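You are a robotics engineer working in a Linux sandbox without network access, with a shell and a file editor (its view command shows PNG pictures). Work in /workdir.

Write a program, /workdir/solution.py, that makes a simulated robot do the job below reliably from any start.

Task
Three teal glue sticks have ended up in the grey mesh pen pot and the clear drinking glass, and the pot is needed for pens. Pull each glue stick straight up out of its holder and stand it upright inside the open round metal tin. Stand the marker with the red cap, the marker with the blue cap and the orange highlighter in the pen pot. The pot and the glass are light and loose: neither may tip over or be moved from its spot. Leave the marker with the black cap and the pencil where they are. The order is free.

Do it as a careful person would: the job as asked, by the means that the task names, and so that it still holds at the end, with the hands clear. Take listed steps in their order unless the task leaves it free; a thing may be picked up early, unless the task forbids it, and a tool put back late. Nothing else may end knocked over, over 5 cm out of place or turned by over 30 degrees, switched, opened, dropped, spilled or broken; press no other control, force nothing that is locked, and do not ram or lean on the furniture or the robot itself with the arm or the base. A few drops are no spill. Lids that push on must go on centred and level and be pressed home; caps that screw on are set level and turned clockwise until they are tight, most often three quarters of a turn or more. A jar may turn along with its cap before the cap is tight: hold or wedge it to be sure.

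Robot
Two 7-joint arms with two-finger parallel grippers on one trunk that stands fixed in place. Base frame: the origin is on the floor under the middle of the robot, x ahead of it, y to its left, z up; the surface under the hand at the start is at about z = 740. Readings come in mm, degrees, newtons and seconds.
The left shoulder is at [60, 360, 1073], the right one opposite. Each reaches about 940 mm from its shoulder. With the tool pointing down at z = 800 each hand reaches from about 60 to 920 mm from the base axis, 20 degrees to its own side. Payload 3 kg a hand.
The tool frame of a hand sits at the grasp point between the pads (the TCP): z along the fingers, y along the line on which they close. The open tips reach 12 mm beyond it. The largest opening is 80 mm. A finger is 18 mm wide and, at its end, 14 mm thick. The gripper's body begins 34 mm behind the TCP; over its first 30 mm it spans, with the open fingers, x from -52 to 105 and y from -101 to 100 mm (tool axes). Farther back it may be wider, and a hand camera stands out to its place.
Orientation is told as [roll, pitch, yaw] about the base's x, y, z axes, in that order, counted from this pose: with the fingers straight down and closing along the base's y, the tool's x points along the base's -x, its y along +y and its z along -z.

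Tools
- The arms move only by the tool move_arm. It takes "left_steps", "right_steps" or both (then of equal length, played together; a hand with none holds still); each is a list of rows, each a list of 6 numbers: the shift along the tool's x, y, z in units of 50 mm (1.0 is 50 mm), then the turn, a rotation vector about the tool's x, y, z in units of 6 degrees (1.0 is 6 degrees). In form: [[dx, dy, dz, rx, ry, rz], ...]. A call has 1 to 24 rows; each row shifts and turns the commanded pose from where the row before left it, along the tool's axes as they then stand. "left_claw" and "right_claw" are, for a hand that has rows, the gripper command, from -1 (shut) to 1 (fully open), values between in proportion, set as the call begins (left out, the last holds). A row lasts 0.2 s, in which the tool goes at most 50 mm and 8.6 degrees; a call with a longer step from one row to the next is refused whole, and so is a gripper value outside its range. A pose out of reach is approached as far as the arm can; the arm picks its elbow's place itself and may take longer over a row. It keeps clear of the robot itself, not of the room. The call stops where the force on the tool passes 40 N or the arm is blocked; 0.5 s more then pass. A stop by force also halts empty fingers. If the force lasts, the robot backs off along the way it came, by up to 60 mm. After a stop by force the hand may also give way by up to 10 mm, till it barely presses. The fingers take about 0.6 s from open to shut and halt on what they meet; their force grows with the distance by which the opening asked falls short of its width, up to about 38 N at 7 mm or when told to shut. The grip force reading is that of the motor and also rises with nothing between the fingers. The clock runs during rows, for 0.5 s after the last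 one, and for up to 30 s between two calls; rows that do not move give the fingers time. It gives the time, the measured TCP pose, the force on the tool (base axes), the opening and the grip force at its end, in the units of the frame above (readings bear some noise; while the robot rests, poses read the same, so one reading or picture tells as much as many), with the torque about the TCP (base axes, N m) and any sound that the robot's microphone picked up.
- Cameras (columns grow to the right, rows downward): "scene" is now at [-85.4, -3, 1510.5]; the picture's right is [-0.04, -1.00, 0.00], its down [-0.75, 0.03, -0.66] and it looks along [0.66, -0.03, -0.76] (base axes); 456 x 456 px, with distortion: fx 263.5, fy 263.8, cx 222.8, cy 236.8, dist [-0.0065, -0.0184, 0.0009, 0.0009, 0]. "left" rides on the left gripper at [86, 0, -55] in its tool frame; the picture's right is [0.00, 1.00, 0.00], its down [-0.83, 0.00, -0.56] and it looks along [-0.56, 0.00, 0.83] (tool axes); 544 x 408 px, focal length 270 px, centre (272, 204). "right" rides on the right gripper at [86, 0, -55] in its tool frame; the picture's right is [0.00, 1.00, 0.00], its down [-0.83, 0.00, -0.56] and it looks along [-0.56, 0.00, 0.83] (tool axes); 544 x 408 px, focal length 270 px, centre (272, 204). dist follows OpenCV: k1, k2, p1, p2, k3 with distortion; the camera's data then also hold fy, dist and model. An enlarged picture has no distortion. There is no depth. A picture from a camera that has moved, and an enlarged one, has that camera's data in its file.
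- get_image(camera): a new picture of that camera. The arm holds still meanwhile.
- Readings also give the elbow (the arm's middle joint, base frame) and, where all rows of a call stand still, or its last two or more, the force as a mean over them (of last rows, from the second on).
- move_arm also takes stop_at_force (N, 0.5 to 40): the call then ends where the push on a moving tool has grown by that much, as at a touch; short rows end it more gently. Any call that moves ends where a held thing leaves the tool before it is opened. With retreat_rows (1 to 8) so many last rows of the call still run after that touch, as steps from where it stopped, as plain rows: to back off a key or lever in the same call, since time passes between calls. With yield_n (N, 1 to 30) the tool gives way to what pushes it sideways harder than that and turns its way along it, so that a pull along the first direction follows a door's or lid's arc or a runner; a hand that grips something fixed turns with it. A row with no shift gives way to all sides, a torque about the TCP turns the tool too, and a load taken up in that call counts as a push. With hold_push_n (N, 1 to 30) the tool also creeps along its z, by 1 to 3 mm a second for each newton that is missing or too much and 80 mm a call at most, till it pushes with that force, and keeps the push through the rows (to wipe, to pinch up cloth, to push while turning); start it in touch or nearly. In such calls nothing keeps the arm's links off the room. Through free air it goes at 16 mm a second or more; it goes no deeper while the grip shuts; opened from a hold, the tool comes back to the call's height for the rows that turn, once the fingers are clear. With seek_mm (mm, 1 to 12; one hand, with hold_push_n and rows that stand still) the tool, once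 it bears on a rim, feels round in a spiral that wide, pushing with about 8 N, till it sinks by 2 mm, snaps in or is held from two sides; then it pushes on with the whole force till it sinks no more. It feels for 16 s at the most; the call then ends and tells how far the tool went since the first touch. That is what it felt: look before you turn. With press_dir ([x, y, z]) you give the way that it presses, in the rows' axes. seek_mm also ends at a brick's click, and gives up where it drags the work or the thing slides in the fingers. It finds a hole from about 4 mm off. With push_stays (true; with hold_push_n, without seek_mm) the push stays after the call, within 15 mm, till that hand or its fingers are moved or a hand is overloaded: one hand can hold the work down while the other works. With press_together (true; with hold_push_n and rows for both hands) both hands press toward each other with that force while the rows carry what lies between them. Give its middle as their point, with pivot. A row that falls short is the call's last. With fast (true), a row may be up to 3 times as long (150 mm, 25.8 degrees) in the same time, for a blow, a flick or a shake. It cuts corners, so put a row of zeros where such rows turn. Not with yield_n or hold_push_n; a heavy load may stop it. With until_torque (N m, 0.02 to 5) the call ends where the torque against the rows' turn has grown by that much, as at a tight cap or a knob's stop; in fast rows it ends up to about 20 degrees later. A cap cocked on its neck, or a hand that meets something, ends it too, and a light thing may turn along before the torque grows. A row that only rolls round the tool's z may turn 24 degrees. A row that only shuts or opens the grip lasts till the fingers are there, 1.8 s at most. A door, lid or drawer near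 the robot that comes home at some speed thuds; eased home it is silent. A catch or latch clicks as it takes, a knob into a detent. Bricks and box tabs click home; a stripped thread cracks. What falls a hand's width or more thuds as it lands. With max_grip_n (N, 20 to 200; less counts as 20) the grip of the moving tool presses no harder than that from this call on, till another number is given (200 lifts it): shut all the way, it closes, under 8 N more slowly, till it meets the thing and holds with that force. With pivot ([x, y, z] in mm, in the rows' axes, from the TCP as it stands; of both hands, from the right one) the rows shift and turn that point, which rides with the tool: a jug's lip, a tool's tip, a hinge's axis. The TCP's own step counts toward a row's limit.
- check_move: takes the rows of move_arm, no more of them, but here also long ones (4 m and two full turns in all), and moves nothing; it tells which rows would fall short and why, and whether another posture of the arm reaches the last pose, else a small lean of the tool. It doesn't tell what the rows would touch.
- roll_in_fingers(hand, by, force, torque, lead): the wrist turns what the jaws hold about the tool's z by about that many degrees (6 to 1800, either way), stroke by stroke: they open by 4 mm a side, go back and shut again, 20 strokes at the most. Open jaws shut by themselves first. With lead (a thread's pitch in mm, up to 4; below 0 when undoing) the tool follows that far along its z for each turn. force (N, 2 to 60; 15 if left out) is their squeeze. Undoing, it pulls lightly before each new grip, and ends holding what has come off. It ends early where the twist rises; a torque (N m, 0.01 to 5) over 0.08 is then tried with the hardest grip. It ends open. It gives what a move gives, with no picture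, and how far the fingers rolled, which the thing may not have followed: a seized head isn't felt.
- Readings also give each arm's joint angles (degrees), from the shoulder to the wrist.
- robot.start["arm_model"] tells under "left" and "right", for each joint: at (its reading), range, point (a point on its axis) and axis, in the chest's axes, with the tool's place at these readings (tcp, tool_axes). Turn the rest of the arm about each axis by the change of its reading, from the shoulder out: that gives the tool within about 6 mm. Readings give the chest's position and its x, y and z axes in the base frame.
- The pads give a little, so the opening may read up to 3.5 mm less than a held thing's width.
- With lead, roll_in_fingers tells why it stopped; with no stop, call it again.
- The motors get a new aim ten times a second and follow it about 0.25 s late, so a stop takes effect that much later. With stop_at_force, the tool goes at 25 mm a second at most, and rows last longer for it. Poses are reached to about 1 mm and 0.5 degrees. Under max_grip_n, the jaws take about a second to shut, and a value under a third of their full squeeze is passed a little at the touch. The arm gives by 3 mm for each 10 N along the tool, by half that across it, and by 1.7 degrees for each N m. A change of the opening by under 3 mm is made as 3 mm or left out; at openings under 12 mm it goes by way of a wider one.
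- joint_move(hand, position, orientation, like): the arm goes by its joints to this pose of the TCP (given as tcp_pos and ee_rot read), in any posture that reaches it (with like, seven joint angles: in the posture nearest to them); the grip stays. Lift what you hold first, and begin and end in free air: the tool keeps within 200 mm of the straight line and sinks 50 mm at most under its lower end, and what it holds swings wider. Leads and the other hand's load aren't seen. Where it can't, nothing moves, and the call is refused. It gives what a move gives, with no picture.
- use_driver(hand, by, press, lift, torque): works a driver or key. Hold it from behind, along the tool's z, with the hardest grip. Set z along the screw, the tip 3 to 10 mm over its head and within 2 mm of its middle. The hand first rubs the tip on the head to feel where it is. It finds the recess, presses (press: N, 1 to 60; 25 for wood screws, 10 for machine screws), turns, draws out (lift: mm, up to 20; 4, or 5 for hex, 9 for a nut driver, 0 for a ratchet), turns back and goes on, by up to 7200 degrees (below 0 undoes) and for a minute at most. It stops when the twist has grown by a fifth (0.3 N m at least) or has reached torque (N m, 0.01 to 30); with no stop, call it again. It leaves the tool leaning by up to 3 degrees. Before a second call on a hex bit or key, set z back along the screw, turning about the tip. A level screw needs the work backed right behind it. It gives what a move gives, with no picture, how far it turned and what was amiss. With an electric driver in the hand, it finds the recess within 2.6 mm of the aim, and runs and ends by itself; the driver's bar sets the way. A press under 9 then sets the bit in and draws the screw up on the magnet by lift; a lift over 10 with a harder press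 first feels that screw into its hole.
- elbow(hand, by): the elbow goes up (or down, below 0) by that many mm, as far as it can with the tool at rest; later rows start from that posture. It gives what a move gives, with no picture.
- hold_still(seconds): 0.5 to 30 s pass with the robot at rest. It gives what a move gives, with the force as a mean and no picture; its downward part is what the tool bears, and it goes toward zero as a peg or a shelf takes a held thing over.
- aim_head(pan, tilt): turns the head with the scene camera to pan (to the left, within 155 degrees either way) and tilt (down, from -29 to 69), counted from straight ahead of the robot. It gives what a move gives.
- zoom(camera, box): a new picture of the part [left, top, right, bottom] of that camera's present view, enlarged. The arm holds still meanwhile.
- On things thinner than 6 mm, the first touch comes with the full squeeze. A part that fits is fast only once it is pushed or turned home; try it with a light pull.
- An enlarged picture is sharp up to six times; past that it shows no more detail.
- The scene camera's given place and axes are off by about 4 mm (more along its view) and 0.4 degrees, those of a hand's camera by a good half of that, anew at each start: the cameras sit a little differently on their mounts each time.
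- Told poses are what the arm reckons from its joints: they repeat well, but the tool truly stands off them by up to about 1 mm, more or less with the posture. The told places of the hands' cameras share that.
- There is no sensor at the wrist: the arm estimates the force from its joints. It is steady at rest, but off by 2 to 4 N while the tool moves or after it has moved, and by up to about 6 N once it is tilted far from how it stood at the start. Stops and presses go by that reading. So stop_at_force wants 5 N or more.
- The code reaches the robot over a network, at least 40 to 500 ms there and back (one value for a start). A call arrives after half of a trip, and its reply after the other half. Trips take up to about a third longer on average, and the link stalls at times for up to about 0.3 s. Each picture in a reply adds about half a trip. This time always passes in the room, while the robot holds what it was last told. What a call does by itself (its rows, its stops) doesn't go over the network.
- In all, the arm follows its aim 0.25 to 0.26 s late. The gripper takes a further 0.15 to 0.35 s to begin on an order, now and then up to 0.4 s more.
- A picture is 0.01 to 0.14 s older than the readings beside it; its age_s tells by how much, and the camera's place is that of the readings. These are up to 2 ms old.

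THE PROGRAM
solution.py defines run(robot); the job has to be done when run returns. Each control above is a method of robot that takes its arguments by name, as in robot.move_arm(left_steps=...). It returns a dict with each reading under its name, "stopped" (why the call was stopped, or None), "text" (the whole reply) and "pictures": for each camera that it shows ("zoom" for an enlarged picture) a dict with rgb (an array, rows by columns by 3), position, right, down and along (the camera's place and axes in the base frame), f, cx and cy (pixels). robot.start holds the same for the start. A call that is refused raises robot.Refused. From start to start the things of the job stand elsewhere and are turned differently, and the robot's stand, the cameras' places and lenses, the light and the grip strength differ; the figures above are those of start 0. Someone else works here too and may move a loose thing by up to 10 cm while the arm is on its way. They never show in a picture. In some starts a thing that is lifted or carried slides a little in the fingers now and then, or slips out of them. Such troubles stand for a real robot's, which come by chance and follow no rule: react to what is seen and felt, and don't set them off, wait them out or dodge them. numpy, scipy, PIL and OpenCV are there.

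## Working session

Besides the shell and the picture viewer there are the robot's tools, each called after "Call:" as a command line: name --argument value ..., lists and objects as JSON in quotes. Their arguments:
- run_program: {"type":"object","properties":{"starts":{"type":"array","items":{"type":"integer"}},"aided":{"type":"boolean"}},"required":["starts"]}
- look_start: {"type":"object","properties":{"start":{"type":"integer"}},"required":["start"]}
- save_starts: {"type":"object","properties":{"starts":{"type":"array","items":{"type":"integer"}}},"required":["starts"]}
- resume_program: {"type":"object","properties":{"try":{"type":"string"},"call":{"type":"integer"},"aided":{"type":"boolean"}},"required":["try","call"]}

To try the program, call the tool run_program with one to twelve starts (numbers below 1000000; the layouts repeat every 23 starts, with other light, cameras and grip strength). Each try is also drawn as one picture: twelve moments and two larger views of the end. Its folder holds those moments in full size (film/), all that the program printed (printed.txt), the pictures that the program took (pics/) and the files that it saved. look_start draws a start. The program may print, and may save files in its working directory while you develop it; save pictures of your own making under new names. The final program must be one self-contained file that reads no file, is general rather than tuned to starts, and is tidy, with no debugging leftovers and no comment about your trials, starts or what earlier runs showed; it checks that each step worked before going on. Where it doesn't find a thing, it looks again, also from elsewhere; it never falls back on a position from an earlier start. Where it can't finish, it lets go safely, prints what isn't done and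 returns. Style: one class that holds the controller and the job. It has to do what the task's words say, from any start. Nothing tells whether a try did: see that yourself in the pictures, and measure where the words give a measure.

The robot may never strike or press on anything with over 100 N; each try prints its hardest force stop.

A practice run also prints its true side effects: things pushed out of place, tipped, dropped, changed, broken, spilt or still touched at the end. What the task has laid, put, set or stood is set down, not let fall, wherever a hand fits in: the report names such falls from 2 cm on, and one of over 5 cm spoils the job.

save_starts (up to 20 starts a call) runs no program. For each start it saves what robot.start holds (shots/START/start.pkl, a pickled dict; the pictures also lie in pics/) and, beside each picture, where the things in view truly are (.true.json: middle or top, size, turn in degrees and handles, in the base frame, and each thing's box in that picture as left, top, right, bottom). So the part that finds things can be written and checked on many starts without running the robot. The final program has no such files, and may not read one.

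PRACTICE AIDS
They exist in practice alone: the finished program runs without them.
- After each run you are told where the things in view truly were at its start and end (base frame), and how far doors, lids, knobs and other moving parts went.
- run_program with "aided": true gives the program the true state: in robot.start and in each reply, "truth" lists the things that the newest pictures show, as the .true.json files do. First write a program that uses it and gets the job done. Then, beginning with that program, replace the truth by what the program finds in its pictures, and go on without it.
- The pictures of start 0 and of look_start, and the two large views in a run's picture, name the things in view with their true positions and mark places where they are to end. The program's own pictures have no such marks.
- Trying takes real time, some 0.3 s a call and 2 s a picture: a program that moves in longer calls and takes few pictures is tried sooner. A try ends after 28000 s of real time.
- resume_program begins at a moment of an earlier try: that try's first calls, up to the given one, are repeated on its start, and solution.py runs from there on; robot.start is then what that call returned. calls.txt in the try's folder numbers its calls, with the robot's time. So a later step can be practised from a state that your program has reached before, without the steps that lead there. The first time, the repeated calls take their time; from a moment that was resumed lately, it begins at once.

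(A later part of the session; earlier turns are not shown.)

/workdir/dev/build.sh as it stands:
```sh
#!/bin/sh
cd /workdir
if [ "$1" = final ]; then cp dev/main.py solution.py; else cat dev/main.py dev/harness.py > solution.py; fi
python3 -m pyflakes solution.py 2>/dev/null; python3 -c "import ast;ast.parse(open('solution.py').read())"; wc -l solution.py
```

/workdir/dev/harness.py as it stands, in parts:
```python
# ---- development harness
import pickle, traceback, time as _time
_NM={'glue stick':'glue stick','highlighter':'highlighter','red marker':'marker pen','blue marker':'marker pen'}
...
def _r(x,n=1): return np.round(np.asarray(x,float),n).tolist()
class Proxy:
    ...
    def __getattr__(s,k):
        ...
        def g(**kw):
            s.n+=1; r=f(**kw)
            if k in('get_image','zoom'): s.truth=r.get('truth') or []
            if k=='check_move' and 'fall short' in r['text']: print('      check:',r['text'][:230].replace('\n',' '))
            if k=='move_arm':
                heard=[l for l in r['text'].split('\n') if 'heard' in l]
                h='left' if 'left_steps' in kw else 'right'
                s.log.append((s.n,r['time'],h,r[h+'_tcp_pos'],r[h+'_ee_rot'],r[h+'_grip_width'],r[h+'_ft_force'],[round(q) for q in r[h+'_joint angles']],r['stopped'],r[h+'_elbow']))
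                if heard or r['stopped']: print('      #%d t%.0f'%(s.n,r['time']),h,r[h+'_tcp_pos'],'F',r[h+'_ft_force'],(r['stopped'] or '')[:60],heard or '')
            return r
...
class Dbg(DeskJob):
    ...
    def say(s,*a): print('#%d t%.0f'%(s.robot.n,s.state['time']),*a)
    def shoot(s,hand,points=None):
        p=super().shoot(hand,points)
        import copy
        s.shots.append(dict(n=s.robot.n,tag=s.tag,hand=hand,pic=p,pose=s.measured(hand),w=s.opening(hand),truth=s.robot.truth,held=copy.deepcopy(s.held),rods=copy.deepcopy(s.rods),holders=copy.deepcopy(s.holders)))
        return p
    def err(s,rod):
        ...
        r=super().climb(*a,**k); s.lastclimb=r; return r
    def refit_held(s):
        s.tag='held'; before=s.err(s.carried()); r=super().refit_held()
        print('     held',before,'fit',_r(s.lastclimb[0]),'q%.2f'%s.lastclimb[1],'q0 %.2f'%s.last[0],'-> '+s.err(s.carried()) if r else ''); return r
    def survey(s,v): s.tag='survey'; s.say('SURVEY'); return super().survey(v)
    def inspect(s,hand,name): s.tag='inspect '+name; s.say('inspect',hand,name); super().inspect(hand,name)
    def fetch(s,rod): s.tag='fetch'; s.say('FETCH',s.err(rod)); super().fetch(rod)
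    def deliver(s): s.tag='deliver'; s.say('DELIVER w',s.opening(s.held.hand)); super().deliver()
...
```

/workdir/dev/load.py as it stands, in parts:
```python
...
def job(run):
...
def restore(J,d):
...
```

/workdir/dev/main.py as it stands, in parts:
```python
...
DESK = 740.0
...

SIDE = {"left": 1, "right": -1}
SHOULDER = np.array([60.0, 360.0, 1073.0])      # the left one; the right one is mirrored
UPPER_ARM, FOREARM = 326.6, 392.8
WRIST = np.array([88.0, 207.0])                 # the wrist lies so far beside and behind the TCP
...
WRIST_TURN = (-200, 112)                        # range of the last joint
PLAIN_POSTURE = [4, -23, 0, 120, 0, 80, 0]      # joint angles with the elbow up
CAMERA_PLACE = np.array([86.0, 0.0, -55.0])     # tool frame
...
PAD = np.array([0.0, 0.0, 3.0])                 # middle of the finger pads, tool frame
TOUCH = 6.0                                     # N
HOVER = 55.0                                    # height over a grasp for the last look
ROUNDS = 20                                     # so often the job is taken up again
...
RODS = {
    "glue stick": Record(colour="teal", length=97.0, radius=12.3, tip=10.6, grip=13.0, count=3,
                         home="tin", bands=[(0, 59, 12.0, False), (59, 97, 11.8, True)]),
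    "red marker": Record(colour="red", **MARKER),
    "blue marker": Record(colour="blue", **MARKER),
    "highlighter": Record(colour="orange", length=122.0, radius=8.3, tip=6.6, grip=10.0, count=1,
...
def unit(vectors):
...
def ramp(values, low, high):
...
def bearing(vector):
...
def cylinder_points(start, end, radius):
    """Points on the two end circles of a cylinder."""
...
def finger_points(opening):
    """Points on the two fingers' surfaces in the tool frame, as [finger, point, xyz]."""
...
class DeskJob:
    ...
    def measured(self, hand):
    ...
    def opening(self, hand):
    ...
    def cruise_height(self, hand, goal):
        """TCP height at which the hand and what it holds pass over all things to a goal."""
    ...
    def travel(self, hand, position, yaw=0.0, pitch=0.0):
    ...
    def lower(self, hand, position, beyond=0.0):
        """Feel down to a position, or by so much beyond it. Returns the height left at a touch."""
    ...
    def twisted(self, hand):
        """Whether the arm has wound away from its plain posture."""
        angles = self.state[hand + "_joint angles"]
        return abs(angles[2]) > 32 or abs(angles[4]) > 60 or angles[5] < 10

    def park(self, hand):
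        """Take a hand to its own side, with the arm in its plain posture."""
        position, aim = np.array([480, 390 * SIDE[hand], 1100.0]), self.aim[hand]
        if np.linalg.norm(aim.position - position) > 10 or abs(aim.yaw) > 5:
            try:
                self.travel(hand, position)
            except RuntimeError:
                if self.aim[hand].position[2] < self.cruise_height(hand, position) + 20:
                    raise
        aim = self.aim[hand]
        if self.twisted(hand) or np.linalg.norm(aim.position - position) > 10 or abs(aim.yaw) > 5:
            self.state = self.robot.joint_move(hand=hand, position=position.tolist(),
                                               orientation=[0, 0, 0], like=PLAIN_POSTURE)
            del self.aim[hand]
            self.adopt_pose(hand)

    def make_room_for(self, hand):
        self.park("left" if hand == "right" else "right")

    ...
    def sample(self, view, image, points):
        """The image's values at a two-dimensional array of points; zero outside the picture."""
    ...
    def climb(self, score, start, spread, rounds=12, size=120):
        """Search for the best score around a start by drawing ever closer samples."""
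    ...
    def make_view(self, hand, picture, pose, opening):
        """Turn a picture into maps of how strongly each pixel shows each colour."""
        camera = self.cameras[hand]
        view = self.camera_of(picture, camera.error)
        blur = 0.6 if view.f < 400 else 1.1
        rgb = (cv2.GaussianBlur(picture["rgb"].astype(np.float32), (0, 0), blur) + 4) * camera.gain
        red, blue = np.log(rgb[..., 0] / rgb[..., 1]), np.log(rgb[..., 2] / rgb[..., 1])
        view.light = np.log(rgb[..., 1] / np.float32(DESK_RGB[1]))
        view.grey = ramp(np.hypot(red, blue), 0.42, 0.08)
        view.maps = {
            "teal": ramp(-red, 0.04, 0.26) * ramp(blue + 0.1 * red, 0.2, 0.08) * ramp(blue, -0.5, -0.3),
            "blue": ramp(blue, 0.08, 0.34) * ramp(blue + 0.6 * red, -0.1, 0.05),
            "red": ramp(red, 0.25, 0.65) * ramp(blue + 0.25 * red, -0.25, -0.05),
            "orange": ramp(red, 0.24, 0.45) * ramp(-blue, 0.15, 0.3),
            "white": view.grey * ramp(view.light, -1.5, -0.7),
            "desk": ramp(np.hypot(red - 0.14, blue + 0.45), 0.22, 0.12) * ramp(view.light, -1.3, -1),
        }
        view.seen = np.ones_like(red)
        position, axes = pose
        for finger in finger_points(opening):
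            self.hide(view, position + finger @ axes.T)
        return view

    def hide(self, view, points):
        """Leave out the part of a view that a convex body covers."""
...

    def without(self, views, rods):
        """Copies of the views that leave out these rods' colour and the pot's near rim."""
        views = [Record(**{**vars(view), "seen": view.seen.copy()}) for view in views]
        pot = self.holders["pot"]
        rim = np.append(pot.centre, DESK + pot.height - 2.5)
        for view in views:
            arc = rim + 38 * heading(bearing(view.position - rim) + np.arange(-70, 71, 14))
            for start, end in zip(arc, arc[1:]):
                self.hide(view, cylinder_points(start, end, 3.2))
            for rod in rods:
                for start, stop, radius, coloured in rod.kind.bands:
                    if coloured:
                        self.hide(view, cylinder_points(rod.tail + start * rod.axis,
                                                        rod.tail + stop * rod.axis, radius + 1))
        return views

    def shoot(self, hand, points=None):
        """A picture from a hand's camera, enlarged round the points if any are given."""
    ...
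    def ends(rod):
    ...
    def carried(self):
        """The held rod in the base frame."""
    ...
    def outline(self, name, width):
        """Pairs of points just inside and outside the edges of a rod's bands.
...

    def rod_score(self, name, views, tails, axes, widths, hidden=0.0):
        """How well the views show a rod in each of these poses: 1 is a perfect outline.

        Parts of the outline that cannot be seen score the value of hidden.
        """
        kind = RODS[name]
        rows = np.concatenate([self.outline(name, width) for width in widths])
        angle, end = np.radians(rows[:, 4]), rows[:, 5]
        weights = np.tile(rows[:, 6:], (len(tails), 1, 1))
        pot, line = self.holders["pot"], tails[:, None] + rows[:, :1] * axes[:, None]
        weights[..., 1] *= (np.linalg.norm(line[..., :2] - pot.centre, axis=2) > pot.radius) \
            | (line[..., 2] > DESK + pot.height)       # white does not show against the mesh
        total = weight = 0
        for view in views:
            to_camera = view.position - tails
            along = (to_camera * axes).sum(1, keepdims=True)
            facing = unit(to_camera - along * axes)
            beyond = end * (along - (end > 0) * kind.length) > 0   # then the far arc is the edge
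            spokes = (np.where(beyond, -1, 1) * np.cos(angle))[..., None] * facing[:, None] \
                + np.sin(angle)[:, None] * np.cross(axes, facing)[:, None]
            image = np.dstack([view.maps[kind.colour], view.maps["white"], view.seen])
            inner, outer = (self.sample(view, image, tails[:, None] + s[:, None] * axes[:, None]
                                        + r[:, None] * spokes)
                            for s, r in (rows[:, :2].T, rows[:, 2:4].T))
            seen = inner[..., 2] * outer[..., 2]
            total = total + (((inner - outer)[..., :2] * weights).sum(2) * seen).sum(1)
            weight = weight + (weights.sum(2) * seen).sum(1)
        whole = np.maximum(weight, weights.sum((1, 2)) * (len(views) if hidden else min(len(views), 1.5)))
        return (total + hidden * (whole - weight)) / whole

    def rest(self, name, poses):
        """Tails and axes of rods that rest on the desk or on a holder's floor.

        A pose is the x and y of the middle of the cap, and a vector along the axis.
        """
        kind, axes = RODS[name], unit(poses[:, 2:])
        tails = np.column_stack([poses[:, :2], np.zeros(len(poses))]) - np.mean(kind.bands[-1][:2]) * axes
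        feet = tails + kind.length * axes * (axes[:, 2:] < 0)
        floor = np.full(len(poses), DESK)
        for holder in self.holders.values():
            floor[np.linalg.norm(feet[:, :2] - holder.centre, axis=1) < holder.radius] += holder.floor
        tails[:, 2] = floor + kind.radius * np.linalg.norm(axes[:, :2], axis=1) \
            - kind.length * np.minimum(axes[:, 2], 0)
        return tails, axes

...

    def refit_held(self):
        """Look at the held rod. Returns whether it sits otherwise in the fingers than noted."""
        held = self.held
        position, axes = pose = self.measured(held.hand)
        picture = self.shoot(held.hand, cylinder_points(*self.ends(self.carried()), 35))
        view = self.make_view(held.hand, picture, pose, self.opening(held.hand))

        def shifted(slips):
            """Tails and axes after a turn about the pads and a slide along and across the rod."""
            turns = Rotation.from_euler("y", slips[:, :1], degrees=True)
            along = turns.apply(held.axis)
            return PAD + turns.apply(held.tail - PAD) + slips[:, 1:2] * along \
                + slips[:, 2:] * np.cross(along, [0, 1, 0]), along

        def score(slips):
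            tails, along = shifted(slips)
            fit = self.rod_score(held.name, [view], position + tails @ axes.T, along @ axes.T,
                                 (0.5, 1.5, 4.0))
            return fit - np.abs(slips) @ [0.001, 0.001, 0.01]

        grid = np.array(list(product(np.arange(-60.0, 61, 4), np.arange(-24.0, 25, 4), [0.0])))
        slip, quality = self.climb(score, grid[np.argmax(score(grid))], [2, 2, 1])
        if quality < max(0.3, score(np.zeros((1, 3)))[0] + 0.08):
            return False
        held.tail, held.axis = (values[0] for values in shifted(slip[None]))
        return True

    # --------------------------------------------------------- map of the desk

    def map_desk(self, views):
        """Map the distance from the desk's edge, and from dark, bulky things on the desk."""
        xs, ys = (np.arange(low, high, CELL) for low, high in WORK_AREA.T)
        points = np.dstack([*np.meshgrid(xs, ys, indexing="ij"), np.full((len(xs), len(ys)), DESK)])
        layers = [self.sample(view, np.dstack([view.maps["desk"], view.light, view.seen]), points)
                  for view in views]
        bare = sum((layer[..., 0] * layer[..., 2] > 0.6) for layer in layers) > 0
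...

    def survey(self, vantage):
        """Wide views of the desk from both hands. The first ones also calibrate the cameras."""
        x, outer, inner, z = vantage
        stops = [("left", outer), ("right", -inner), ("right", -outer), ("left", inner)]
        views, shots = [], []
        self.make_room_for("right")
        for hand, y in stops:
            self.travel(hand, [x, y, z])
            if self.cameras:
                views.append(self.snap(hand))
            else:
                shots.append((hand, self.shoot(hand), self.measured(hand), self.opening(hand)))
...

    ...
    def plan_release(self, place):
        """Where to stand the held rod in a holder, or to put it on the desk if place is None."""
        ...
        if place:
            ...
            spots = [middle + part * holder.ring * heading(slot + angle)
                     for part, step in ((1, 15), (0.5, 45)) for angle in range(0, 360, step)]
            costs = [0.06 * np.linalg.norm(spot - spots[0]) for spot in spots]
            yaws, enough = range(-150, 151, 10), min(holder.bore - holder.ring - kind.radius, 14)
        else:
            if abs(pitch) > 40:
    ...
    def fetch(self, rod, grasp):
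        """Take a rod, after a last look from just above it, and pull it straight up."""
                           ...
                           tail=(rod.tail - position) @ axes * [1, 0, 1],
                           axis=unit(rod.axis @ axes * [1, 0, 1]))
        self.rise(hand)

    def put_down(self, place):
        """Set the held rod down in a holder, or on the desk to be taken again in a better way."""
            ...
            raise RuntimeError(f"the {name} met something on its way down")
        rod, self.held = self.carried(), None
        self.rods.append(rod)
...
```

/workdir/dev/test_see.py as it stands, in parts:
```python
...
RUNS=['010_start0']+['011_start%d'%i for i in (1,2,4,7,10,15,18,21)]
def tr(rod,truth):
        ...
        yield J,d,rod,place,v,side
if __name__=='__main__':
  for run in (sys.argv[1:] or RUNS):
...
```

View /tmp/m.png

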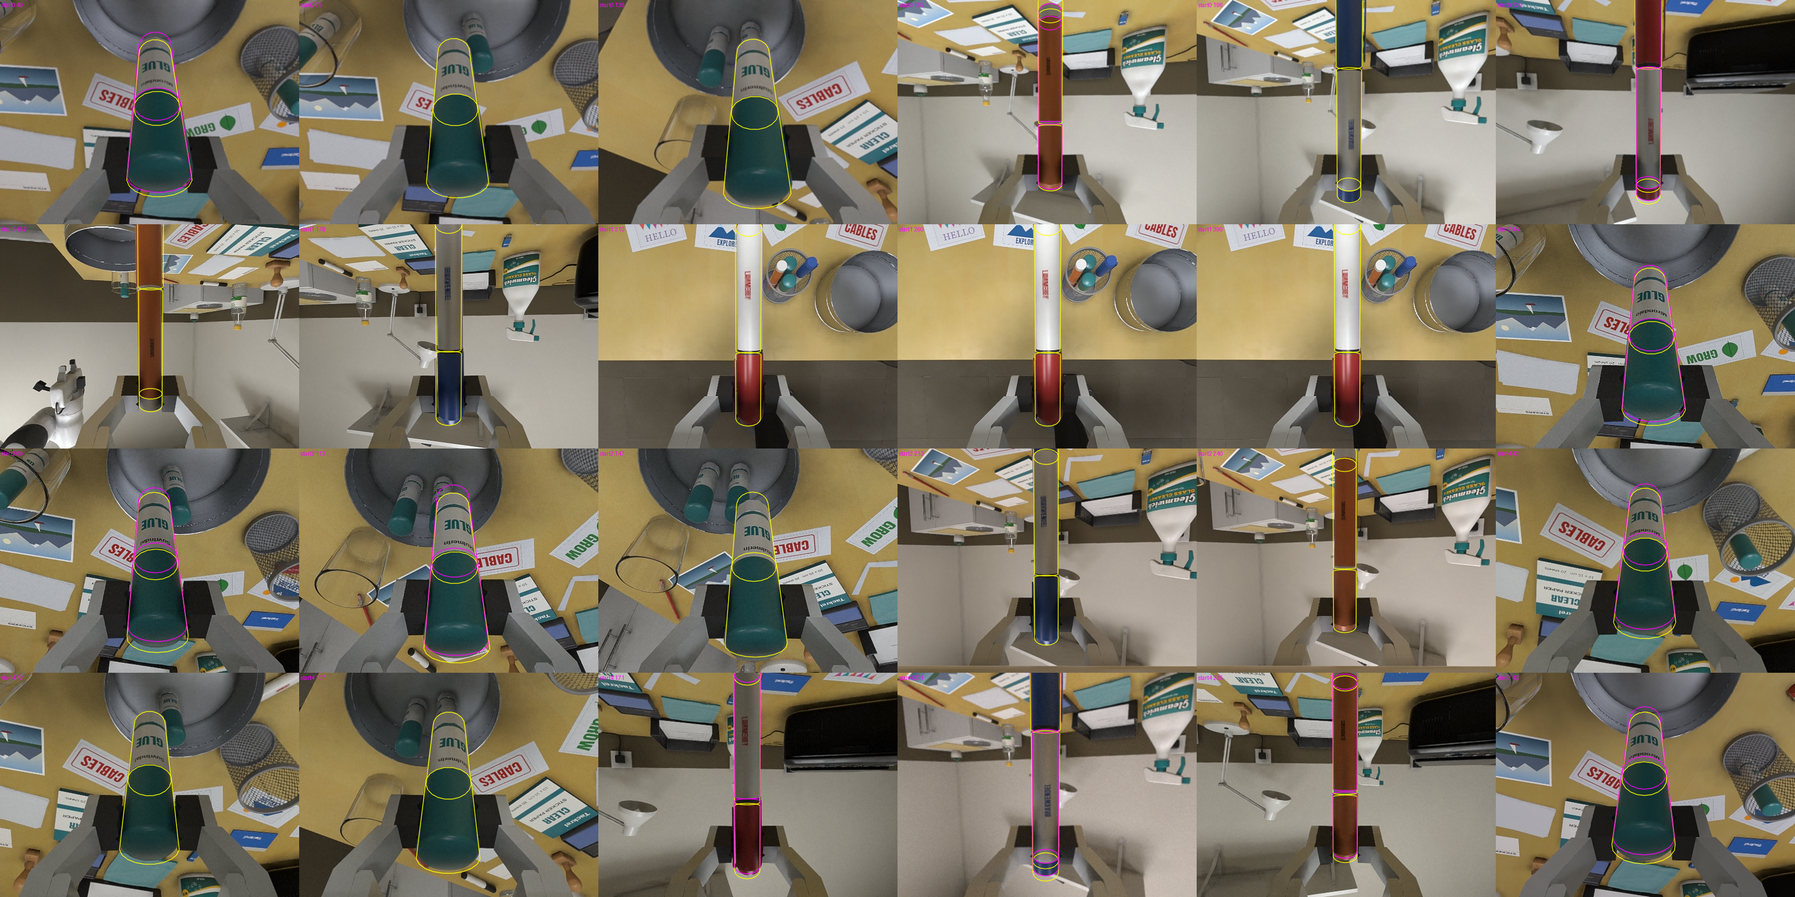

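```bash
cd /workdir/dev; python3 - <<'E'
s=open('main.py').read()
def rep(a,b,cnt=1):
    global s
    assert s.count(a)==cnt,(s.count(a),a)
    s=s.replace(a,b)
def between(a,b,new):
    global s
    i=s.index(a); j=s.index(b,i)
    s=s[:i]+new+s[j:]
between('    def rod_score(','    def rest(self','''    def edge_samples(self, kind, rows, view, image, tails, axes):
        """The image's values just inside and just outside the outlines of rods in these poses."""
        angle, end = np.radians(rows[:, 4]), rows[:, 5]
        to_camera = view.position - tails
        along = (to_camera * axes).sum(1, keepdims=True)
        facing = unit(to_camera - along * axes)
        beyond = end * (along - (end > 0) * kind.length) > 0   # then the far arc is the edge
        spokes = (np.where(beyond, -1, 1) * np.cos(angle))[..., None] * facing[:, None] \\
            + np.sin(angle)[:, None] * np.cross(axes, facing)[:, None]
        return [self.sample(view, image, tails[:, None] + s[:, None] * axes[:, None] + r[:, None] * spokes)
                for s, r in (rows[:, :2].T, rows[:, 2:4].T)]

    def rod_score(self, name, views, tails, axes, widths, hidden=0.0):
        """How well the views' colours show a rod in each of these poses: 1 is a perfect outline.

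        Parts of the outline that cannot be seen score the value of hidden.
        """
        kind = RODS[name]
        rows = np.concatenate([self.outline(name, width) for width in widths])
        weights = np.tile(rows[:, 6:], (len(tails), 1, 1))
        pot, line = self.holders["pot"], tails[:, None] + rows[:, :1] * axes[:, None]
        weights[..., 1] *= (np.linalg.norm(line[..., :2] - pot.centre, axis=2) > pot.radius) \\
            | (line[..., 2] > DESK + pot.height)       # white does not show against the mesh
        total = weight = 0
        for view in views:
            image = np.dstack([view.maps[kind.colour], view.maps["white"], view.seen])
            inner, outer = self.edge_samples(kind, rows, view, image, tails, axes)
            seen = inner[..., 2] * outer[..., 2]
            total = total + (((inner - outer)[..., :2] * weights).sum(2) * seen).sum(1)
            weight = weight + (weights.sum(2) * seen).sum(1)
        whole = np.maximum(weight, weights.sum((1, 2)) * (len(views) if hidden else min(len(views), 1.5)))
        return (total + hidden * (whole - weight)) / whole

    def edge_score(self, name, view, tails, axes, widths):
        """How much a view changes across a rod's outline in these poses, in whatever way."""
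        rows = np.concatenate([self.outline(name, width) for width in widths])
        inner, outer = self.edge_samples(RODS[name], rows, view, np.dstack([view.tones, view.seen]), tails, axes)
        change = np.tanh(np.linalg.norm((inner - outer)[..., :3], axis=2) / SC)
        return (0.3 + (change - 0.3) * inner[..., 3] * outer[..., 3]).mean(1)

''')
rep('''        view.grey = ramp(''','''        view.tones = np.dstack([view.light, red, blue])
        view.grey = ramp(''')
rep('TOUCH = 6.0 ','SC=0.4\nTOUCH = 6.0 ')
open('main.py','w').write(s)
E
cat > t3.py <<'E'
from test_see import *
from itertools import product
from scipy.spatial.transform import Rotation
import pickle,os
def cases():
    out=[]
    for run in RUNS:
        J,D=job(run); S=D['shots']; last=None
        for i,d in enumerate(S):
            if d['tag']!='held' or (S[i-1]['tag']=='held'): continue
            if run=='011_start21' and d['n']>310 or run=='011_start15' and d['n']>360: continue
            restore(J,d); c0=J.carried(); t,e0=tr(c0,d['truth'])
            if t is None: continue
            v=J.make_view(d['hand'],d['pic'],d['pose'],d['w'])
            out.append((run,d['n'],copy.copy(J),J.held,d['pose'],v,e0@d['pose'][1],d['w']))
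    return out
def shifted(held,slips):
    turns = Rotation.from_euler("y", slips[:, :1], degrees=True)
    along = turns.apply(held.axis)
    return M.PAD + turns.apply(held.tail - M.PAD) + slips[:, 1:2] * along + slips[:, 2:] * np.cross(along, [0, 1, 0]), along
if __name__=='__main__':
    C=cases(); V=[(1,0,(0.5,1.5)),(0.3,1,(0.5,1.5)),(0,1,(0.5,1.5)),(0.3,1,(0.4,))]; E=[]
    for run,n,J,held,(p,R),v,e0,w in C:
        o=f"{run[4:]:7} {n:3} {held.name[:4]} w{w:.0f} e0 {e0[0]:4.1f} {e0[2]:4.1f}"; ee=[np.hypot(e0[0],e0[2])]
        for a,b,W in V:
            def score(sl):
                t,al=shifted(held,sl); t=p+t@R.T; al=al@R.T
                return a*J.rod_score(held.name,[v],t,al,W)+b*J.edge_score(held.name,v,t,al,W)-np.abs(sl)@[.001,.001,.01]
            sl,q=J.climb(score,[0,0,0],[4,3,1])
            t,al=shifted(held,sl[None]); e=e0+(t[0]+held.kind.length/2*al[0])-(held.tail+held.kind.length/2*held.axis)
            o+=f" | {sl[0]:4.1f} {sl[1]:4.1f} {sl[2]:4.1f} e{np.hypot(e[0],e[2]):.1f} +{q-score(np.zeros((1,3)))[0]:.2f}"; ee.append(np.hypot(e[0],e[2]))
        print(o,flush=True); E.append(ee)
    print(np.mean(E,0).round(2),np.max(E,0).round(1))
E
python3 t3.py
```

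```text
start0   40 glue w24 e0 -2.3 -0.3 |  2.8 -1.7  0.0 e1.2 +0.23 |  0.1 -0.2  2.0 e0.3 +0.20 | -0.0 -0.2  2.0 e0.3 +0.13 | -0.2  0.4  2.6 e0.6 +0.27
start0   75 glue w24 e0 -1.1 -0.1 |  2.8 -1.7 -2.5 e2.6 +0.06 |  0.4  0.0  0.0 e0.8 +0.01 |  0.4  0.1 -0.0 e0.8 +0.01 |  0.7  0.1  0.0 e0.6 +0.03
start0  136 glue w24 e0 -0.9 -0.1 |  0.2 -1.2 -0.2 e1.5 +0.11 |  0.7 -0.6  0.1 e0.6 +0.07 |  0.6 -0.1  0.5 e0.0 +0.05 |  3.8 -0.2 -0.0 e1.2 +0.13
start0  165 high w16 e0  2.4 -3.0 | -5.7 -1.4  0.0 e1.7 +0.31 | -5.9 -1.2  1.3 e1.2 +0.27 | -5.4 -1.1  0.6 e1.1 +0.18 | -6.3 -1.4  1.6 e1.3 +0.32
start0  196 blue w16 e0 -0.3  0.5 | -0.8 -1.1  1.1 e2.6 +0.06 | -0.4 -1.3  1.0 e2.3 +0.07 | -0.1 -1.2  0.9 e2.0 +0.05 |  1.2 -1.5  1.4 e1.7 +0.08
start0  225 red  w16 e0 -1.8 -2.2 | -1.4  1.3  1.9 e2.6 +0.14 |  0.0  0.9  1.9 e2.0 +0.11 | -0.7  1.5  0.7 e1.2 +0.07 |  0.6  0.7  2.3 e2.1 +0.15
start1  152 high w15 e0 -0.7 -0.2 | -0.2 -0.5  0.9 e1.8 +0.05 |  0.5 -0.6  1.2 e1.6 +0.04 | -3.6  0.4  0.3 e3.6 +0.03 |  6.7 -1.9  2.7 e3.4 +0.12
start1  178 blue w19 e0  1.6  0.2 | -3.2 -0.7  0.7 e2.3 +0.04 |  1.7 -1.6 -0.0 e3.8 +0.04 |  1.7 -1.7 -0.1 e3.8 +0.04 |  3.2 -1.4 -0.2 e4.3 +0.06
start1  210 red  w19 e0 -0.1 -0.4 | -0.2 -1.5  0.0 e1.2 +0.04 | -1.8 -1.3 -0.9 e2.2 +0.05 | -1.8 -1.3 -0.8 e2.2 +0.03 | -6.6 -0.9 -0.1 e5.2 +0.08
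start1  260 red  w19 e0  0.6 -0.2 | -2.6 -1.6  1.2 e1.8 +0.02 | -1.6 -1.5 -0.1 e2.0 +0.04 | -1.6 -1.5  0.0 e2.0 +0.03 |  0.9 -1.4 -2.1 e2.2 +0.05
start1  390 red  w19 e0  0.2 -0.9 | -2.9 -1.4 -0.0 e1.7 +0.05 | -3.1 -1.3  0.0 e1.8 +0.07 | -3.0 -1.2 -0.0 e1.8 +0.05 | -2.2 -1.9  2.3 e1.9 +0.05
start2   44 glue w24 e0 -1.2  0.2 |  1.6 -1.9  0.1 e2.0 +0.16 | -0.4  0.0  2.3 e0.8 +0.18 | -0.3 -0.6  1.8 e0.9 +0.13 |  3.4 -1.0  0.4 e1.8 +0.27
start2   80 glue w24 e0 -0.4 -0.5 |  1.5 -5.1 -4.1 e5.8 +0.16 |  0.2 -1.4  0.0 e0.9 +0.13 |  0.0 -1.4  0.0 e0.9 +0.11 | -0.1 -0.6  1.0 e0.5 +0.21
start2  113 glue w24 e0 -0.2 -0.6 |  5.9 -2.7 -2.4 e2.3 +0.17 |  5.3 -1.4 -0.8 e2.2 +0.09 | -0.2 -0.9  0.6 e0.4 +0.04 |  5.7 -1.3 -1.0 e2.1 +0.19
start2  147 glue w24 e0  2.9  2.4 | -3.3 -0.4 -1.6 e3.0 +0.05 | -4.0  1.4  0.0 e1.2 +0.11 | -4.0  1.4  0.0 e1.2 +0.10 |  0.4  1.6 -0.7 e2.5 +0.13
start2  213 blue w19 e0  0.6  1.2 | -0.7 -0.9  0.0 e2.4 +0.02 | -1.3 -0.8 -0.5 e2.9 +0.03 | -1.4 -0.7 -0.8 e3.2 +0.03 | -0.5 -0.8 -0.9 e2.8 +0.06
start2  240 high w16 e0 -0.8 -0.1 | -1.3 -1.5  0.0 e1.5 +0.11 | -6.8 -1.0 -0.0 e6.2 +0.10 | -6.8 -1.0  0.0 e6.2 +0.09 | -7.0 -1.1  0.1 e6.3 +0.15
start4   42 glue w24 e0 -0.1  0.2 | -0.3 -3.1  1.2 e3.4 +0.11 | -0.7  0.4  1.1 e0.5 +0.04 | -0.8  0.5  1.3 e0.7 +0.02 | -0.9  0.6  1.5 e0.8 +0.09
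start4   72 glue w24 e0 -0.0  0.0 |  1.3 -2.7 -1.9 e3.0 +0.10 |  0.1 -1.0  0.0 e1.0 +0.04 |  0.0 -0.3  0.5 e0.6 +0.03 | -0.3  0.1  1.1 e0.9 +0.09
start4  107 glue w24 e0  0.1  0.5 |  0.5 -1.8 -1.1 e2.4 +0.10 |  0.4 -0.6 -0.0 e1.1 +0.05 |  0.5 -0.4  0.0 e0.9 +0.02 |  4.8 -0.8 -1.2 e2.1 +0.12
start4  171 red  w19 e0 -1.0 -0.5 | -1.6 -3.4 -0.0 e2.6 +0.13 |  0.1 -3.6  0.0 e2.5 +0.13 |  1.6 -3.3 -1.1 e2.4 +0.10 |  0.9 -3.3 -1.2 e2.4 +0.16
start4  201 blue w16 e0 -0.8 -3.3 | -1.7  1.7  3.0 e2.0 +0.15 | -1.8  1.6  2.7 e1.9 +0.14 | -1.6  1.5  2.8 e1.9 +0.09 |  2.2  0.5  3.5 e1.7 +0.15
start4  235 high w16 e0 -0.6  0.2 | -0.4 -2.2 -1.3 e2.7 +0.21 | -0.4 -2.3 -1.4 e2.9 +0.14 | -0.8 -2.4 -0.7 e2.7 +0.07 |  0.7 -2.2 -2.0 e2.6 +0.12
start7   43 glue w24 e0  0.0 -0.2 | -1.0 -1.3 -0.0 e1.4 +0.14 | -0.0 -1.0  0.1 e0.8 +0.06 | -0.5  0.8  1.6 e1.6 +0.04 | -0.0 -0.6  0.4 e0.6 +0.13
start7   76 glue w24 e0 -0.2 -0.2 |  0.8 -2.4 -2.1 e2.9 +0.08 |  0.0 -0.4  0.0 e0.3 +0.01 | -0.0 -0.2  0.2 e0.1 +0.00 | -0.0 -0.2  0.2 e0.1 +0.02
start7  107 glue w25 e0 -0.3 -0.3 |  0.9 -2.0 -1.7 e2.2 +0.06 |  0.2 -0.3 -0.0 e0.2 +0.01 |  1.5  0.2  0.1 e0.8 +0.00 |  0.1 -0.3  0.0 e0.3 +0.02
start7  239 high w15 e0  0.4  1.0 | -1.3 -0.9  0.7 e2.5 +0.16 | -1.4 -0.9  0.3 e2.2 +0.12 | -0.9 -1.0  0.1 e1.6 +0.08 | -1.1 -1.0  0.7 e2.3 +0.20
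start7  266 blue w16 e0 -0.2  0.7 |  0.5 -1.6  1.7 e2.4 +0.11 | -0.5 -0.4  0.2 e1.3 +0.08 | -0.7 -0.3  0.0 e1.3 +0.06 |  1.8 -1.7  1.7 e1.7 +0.08
start7  296 red  w19 e0 -0.5  0.7 |  0.8 -1.7  0.3 e1.7 +0.09 |  1.8 -1.7  0.0 e1.8 +0.10 |  2.2 -1.4  0.0 e1.8 +0.07 |  2.5 -2.2  0.7 e3.0 +0.10
start10  39 glue w24 e0 -0.2 -0.3 | -1.0 -1.8  0.0 e1.8 +0.15 |  0.3 -1.7  0.0 e1.4 +0.15 |  0.3 -0.7  0.6 e0.8 +0.11 |  0.0 -1.4  0.2 e1.2 +0.21
start10 148 glue w24 e0 -1.2  0.6 |  0.9 -1.4 -1.0 e2.6 +0.06 |  0.6 -0.3  0.0 e1.2 +0.04 |  0.6  0.0  0.1 e0.9 +0.02 |  0.3 -0.0  0.4 e0.9 +0.08
start10 178 glue w24 e0  1.8 -0.3 | -2.9 -1.6 -0.6 e1.3 +0.05 | -0.4 -0.4 -0.0 e1.6 +0.01 | -0.2 -0.1  0.0 e1.7 +0.00 | -0.3 -0.5 -0.1 e1.5 +0.01
start10 207 red  w16 e0 -0.2 -0.0 | -0.5 -0.0  0.7 e1.3 +0.04 | -0.7  0.2  0.2 e0.9 +0.01 | -0.4  0.2  0.0 e0.4 +0.00 |  2.0 -0.6  1.4 e0.7 +0.03
start10 249 high w15 e0 -1.1  0.6 | -3.7  1.0 -0.0 e4.4 +0.03 | -0.8  0.4  0.5 e2.3 +0.02 | -1.6  0.5  0.0 e2.5 +0.02 | -1.9  0.6  0.4 e3.2 +0.07
start10 399 high w15 e0  3.2 -4.9 | -8.3  1.0  0.0 e1.4 +0.25 | -6.4  0.6  1.1 e0.7 +0.21 | -6.9  0.7  0.0 e0.2 +0.14 |  0.5 -1.1  3.5 e2.9 +0.17
start15 138 high w15 e0  0.8 -1.0 | -1.5 -0.7  0.9 e1.1 +0.08 | -0.7 -0.8  1.1 e0.8 +0.09 | -0.0 -0.8  0.9 e0.7 +0.06 |  0.0 -1.0  1.5 e0.8 +0.14
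start15 267 blue w16 e0  0.7 -0.4 |  1.3 -1.9  2.0 e1.4 +0.08 | -0.8 -1.3  1.6 e1.9 +0.08 | -1.1 -1.2  1.2 e1.7 +0.06 |  1.5 -2.0  2.1 e1.5 +0.09
start15 301 blue w16 e0 -0.2  0.6 |  1.2 -2.1  2.2 e2.6 +0.11 |  1.3 -1.9  2.0 e2.2 +0.12 |  0.8 -1.6  1.4 e1.9 +0.08 |  1.7 -2.0  2.2 e2.3 +0.12
start15 354 blue w16 e0  0.1 -0.6 | -1.7 -0.8  1.1 e2.3 +0.09 |  1.9 -2.0  1.7 e2.1 +0.09 |  1.8 -2.0  1.6 e2.2 +0.06 |  1.9 -1.9  1.6 e2.0 +0.11
start18 108 glue w24 e0 -5.1 -0.5 |  8.3 -2.6 -0.0 e1.7 +0.23 |  5.7 -2.9  0.0 e2.5 +0.15 |  5.6 -3.0  0.0 e2.6 +0.09 | -2.8 -0.5  2.6 e4.5 +0.16
start18 147 glue w24 e0  0.0  0.2 |  0.9 -2.0 -1.4 e2.4 +0.09 |  0.4 -0.5 -0.0 e0.8 +0.04 |  0.4 -0.3  0.0 e0.6 +0.02 |  0.3 -0.6  0.0 e0.8 +0.07
start18 277 red  w19 e0 -0.3  0.9 | -0.3 -2.1  0.0 e2.5 +0.11 | -0.3 -2.1  0.0 e2.5 +0.13 | -0.2 -2.1 -0.0 e2.5 +0.10 | -0.4 -2.3  0.0 e2.7 +0.16
start18 405 red  w16 e0  4.5 -6.2 | -4.3 -2.3 -5.0 e2.5 +0.29 | -3.9 -1.9 -5.5 e2.3 +0.28 | -8.4 -4.6 -0.7 e4.2 +0.20 | -4.0 -4.2 -2.0 e4.9 +0.27
start21 244 high w16 e0  0.3  0.5 |  0.4  0.1 -2.4 e2.4 +0.03 | -1.2 -0.0  0.0 e1.4 +0.03 | -1.2  0.0  0.0 e1.4 +0.03 |  1.1  0.2 -2.5 e2.0 +0.05
start21 269 blue w16 e0  0.5  0.7 | -3.0 -1.3  1.5 e4.3 +0.14 | -2.5 -1.2  1.4 e3.8 +0.12 | -2.4 -1.2  1.3 e3.7 +0.08 | -1.6 -1.7  1.8 e3.7 +0.16
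start21 305 blue w16 e0 -3.4  3.2 |  2.2 -0.4  0.5 e3.5 +0.03 |  1.7 -0.0  0.0 e3.3 +0.03 |  1.9 -0.0  0.0 e3.1 +0.02 |  2.3 -0.2  0.5 e3.4 +0.09
[1.48 2.32 1.77 1.72 2.12] [7.6 5.8 6.2 6.2 6.3]
```

```bash
cd /workdir/dev; python3 - <<'E'
s=open('main.py').read()
def rep(a,b,cnt=1):
    global s
    assert s.count(a)==cnt,(s.count(a),a)
    s=s.replace(a,b)
def between(a,b,new):
    global s
    i=s.index(a); j=s.index(b,i)
    s=s[:i]+new+s[j:]
rep('SC=0.4\n',''); rep('/ SC)','/ 0.4)')
rep('SIDE = {"left": 1, "right": -1}\n','SIDE = {"left": 1, "right": -1}\nOTHER = {"left": "right", "right": "left"}\n')
rep('''self.park("left" if hand == "right" else "right")''','''self.park(OTHER[hand])''')
rep('''        position, aim = np.array([480, 390 * SIDE[hand], 1100.0]), self.aim[hand]
        if np.linalg.norm(aim.position - position) > 10 or abs(aim.yaw) > 5:
            try:
                self.travel(hand, position)
            except RuntimeError:
                if self.aim[hand].position[2] < self.cruise_height(hand, position) + 20:
                    raise
        aim = self.aim[hand]
        if self.twisted(hand) or np.linalg.norm(aim.position - position) > 10 or abs(aim.yaw) > 5:
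''','''        position = PARKING * [1, SIDE[hand], 1]
        if np.linalg.norm(self.aim[hand].position - position) > 10:
            try:
                self.travel(hand, position)
            except RuntimeError:
                if self.aim[hand].position[2] < self.cruise_height(hand, position) + 20:
                    raise
        if self.twisted(hand) or np.linalg.norm(self.aim[hand].position - position) > 10:
''')
rep('''        angles = self.state[hand + "_joint angles"]
        return abs(angles[2]) > 32 or abs(angles[4]) > 60 or angles[5] < 10
''','''        angles = self.state[hand + "_joint angles"]
        return abs(angles[2]) > 35 or abs(angles[4]) > 90 or angles[5] < 10
''')
rep('''PLAIN_POSTURE =''','''PARKING = np.array([480.0, 390.0, 1100.0])      # where the left hand waits
PLAIN_POSTURE =''')
between('    def refit_held(','    # --------------------------------------------------------- map of the desk','''    def held_views(self):
        """Views of the held rod from its own hand, and from the other hand, which turns to it."""
        hand, rod = self.held.hand, self.carried()
        other, points = OTHER[hand], cylinder_points(*self.ends(rod), 45)
        position = PARKING * [1, SIDE[other], 1]
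        self.travel(other, position, bearing(rod.tail - position), -28)
        views = [self.make_view(eye, self.shoot(eye, points), self.measured(eye), self.opening(eye))
                 for eye in (hand, other)]
        self.hide_fingers(views[1], self.measured(hand), self.opening(hand))
        return views

    def refit_held(self):
        """Look at how the held rod sits in the fingers. Returns how far its ends lay off."""
        held, views = self.held, self.held_views()
        position, axes = self.measured(held.hand)

        def shifted(slips):
            """Tails and axes after a turn about the pads and a slide along and across the rod."""
            turns = Rotation.from_euler("y", slips[:, :1], degrees=True)
            along = turns.apply(held.axis)
            return PAD + turns.apply(held.tail - PAD) + slips[:, 1:2] * along \\
                + slips[:, 2:3] * np.cross(along, [0, 1, 0]), along

        def score(slips, widths=(0.5, 1.5)):
            """The last two numbers of a slip let the other hand's view lie a little off."""
            tails, along = shifted(slips)
            fit = -np.abs(slips) @ [0.002, 0.002, 0.02, 0.02, 0.02]
            for view, off in zip(views, (0, slips[:, 3:] @ views[1].axes[:, :2].T)):
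                pose = position + tails @ axes.T + off, along @ axes.T
                fit += self.edge_score(held.name, view, *pose, widths) \\
                    + 0.6 * self.rod_score(held.name, [view], *pose, widths, 0.3)
            return fit

        grid = np.array(list(product(np.arange(-60.0, 61, 3), np.arange(-24.0, 25, 4), [0], [0], [0])))
        starts = grid[np.argmax(score(grid, (2.0, 4.0)))], np.zeros(5)
        slip, _ = max((self.climb(score, start, [2, 2, 1, 1.5, 1.5]) for start in starts),
                      key=lambda fit: fit[1])
        before = self.ends(held)
        held.tail, held.axis = (values[0] for values in shifted(slip[None]))
        return np.linalg.norm(np.subtract(self.ends(held), before), axis=1).max()

''')
rep('''        position, axes = pose
        for finger in finger_points(opening):
            self.hide(view, position + finger @ axes.T)
        return view
''','''        self.hide_fingers(view, pose, opening)
        return view
''')
rep('''    def without(self''','''    def hide_fingers(self, view, pose, opening):
        for finger in finger_points(opening):
            self.hide(view, pose[0] + finger @ pose[1].T)

    def without(self''')
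between('    def put_down(','        rod, self.held = self.carried(), None','''    def hover(self, place):
        """Take the held rod over the spot where it is to be set down. Returns that spot."""
        held = self.held
        spot = (place and self.plan_release(place)) or self.plan_release(None)
        if spot is None:
            raise RuntimeError(f"there is no room to put the {held.name} down")
        height = self.cruise_height(held.hand, spot.position)
        self.travel(held.hand, np.append(spot.position[:2], height), spot.yaw, spot.pitch)
        return spot

    def put_down(self, place):
        """Set the held rod down in a holder, or on the desk to be taken again in a better way."""
        hand, name = self.held.hand, self.held.name
        self.hover(place)
        for _ in range(3):
            moved = self.refit_held()
            spot = self.hover(place)
            if moved < 12:
                break
        else:
            raise RuntimeError(f"the {name} keeps shifting in the fingers")
        if self.lower(hand, spot.position, beyond=6) > 7:
            self.held.doubt += 4
            raise RuntimeError(f"the {name} met something on its way down")
''')
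rep('''                           axis=unit(rod.axis @ axes * [1, 0, 1]))
''','''                           axis=unit(rod.axis @ axes * [1, 0, 1]), doubt=0.0)
''')
rep('''for part, step in ((1, 15), (0.5, 45)) for angle''','''for part, step in ((1, 15), (0.75, 30), (0.5, 45)) for angle''')
rep('''            yaws, enough = range(-150, 151, 10), min(holder.bore - holder.ring - kind.radius, 14)
''','''            yaws = range(-150, 151, 10)
            enough = min(holder.bore - holder.ring - kind.radius, 14) + held.doubt
''')
open('main.py','w').write(s)

s=open('harness.py').read()
between('    def refit_held(s):','    def survey','''    def refit_held(s):
        s.tag='held'; old=s.carried(); r=super().refit_held()
        print('     held',s.err(old),'fit',_r(s.lastclimb[0]),'q%.2f'%s.lastclimb[1],'moved %.1f'%r,'-> '+s.err(s.carried())); return r
''')
rep("def fetch(s,rod): s.tag='fetch'; s.say('FETCH',s.err(rod)); super().fetch(rod)","def fetch(s,rod,g): s.tag='fetch'; s.say('FETCH',s.err(rod)); super().fetch(rod,g)")
rep("            if k=='move_arm':","            if k=='joint_move': print('      #%d joint_move'%s.n,kw['hand'],[round(q) for q in s.last[kw['hand']+'_joint angles']],'->',[round(q) for q in r[kw['hand']+'_joint angles']])\n            if k!='check_move': s.last=r\n            if k=='move_arm':")
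rep("tag=s.tag,hand=hand,","tag=s.tag,hand=hand,poses={h:(s.measured(h),s.opening(h)) for h in SIDE},")
rep("import pickle, traceback, time as _time","""import pickle, traceback, time as _time, builtins as _b
_log=open('log.txt','w')
def print(*a):
    _b.print(*a,file=_log,flush=True)
    if str(a[0]).startswith(('Looking','Done','Not done','Could not')): _b.print(*a)""")
open('harness.py','w').write(s)
E
./build.sh; grep -n "def hover" -A32 main.py | head -5
```

```text
1295 solution.py
1084:    def hover(self, place):
1085-        """Take the held rod over the spot where it is to be set down. Returns that spot."""
1086-        held = self.held
1087-        spot = (place and self.plan_release(place)) or self.plan_release(None)
1088-        if spot is None:
```

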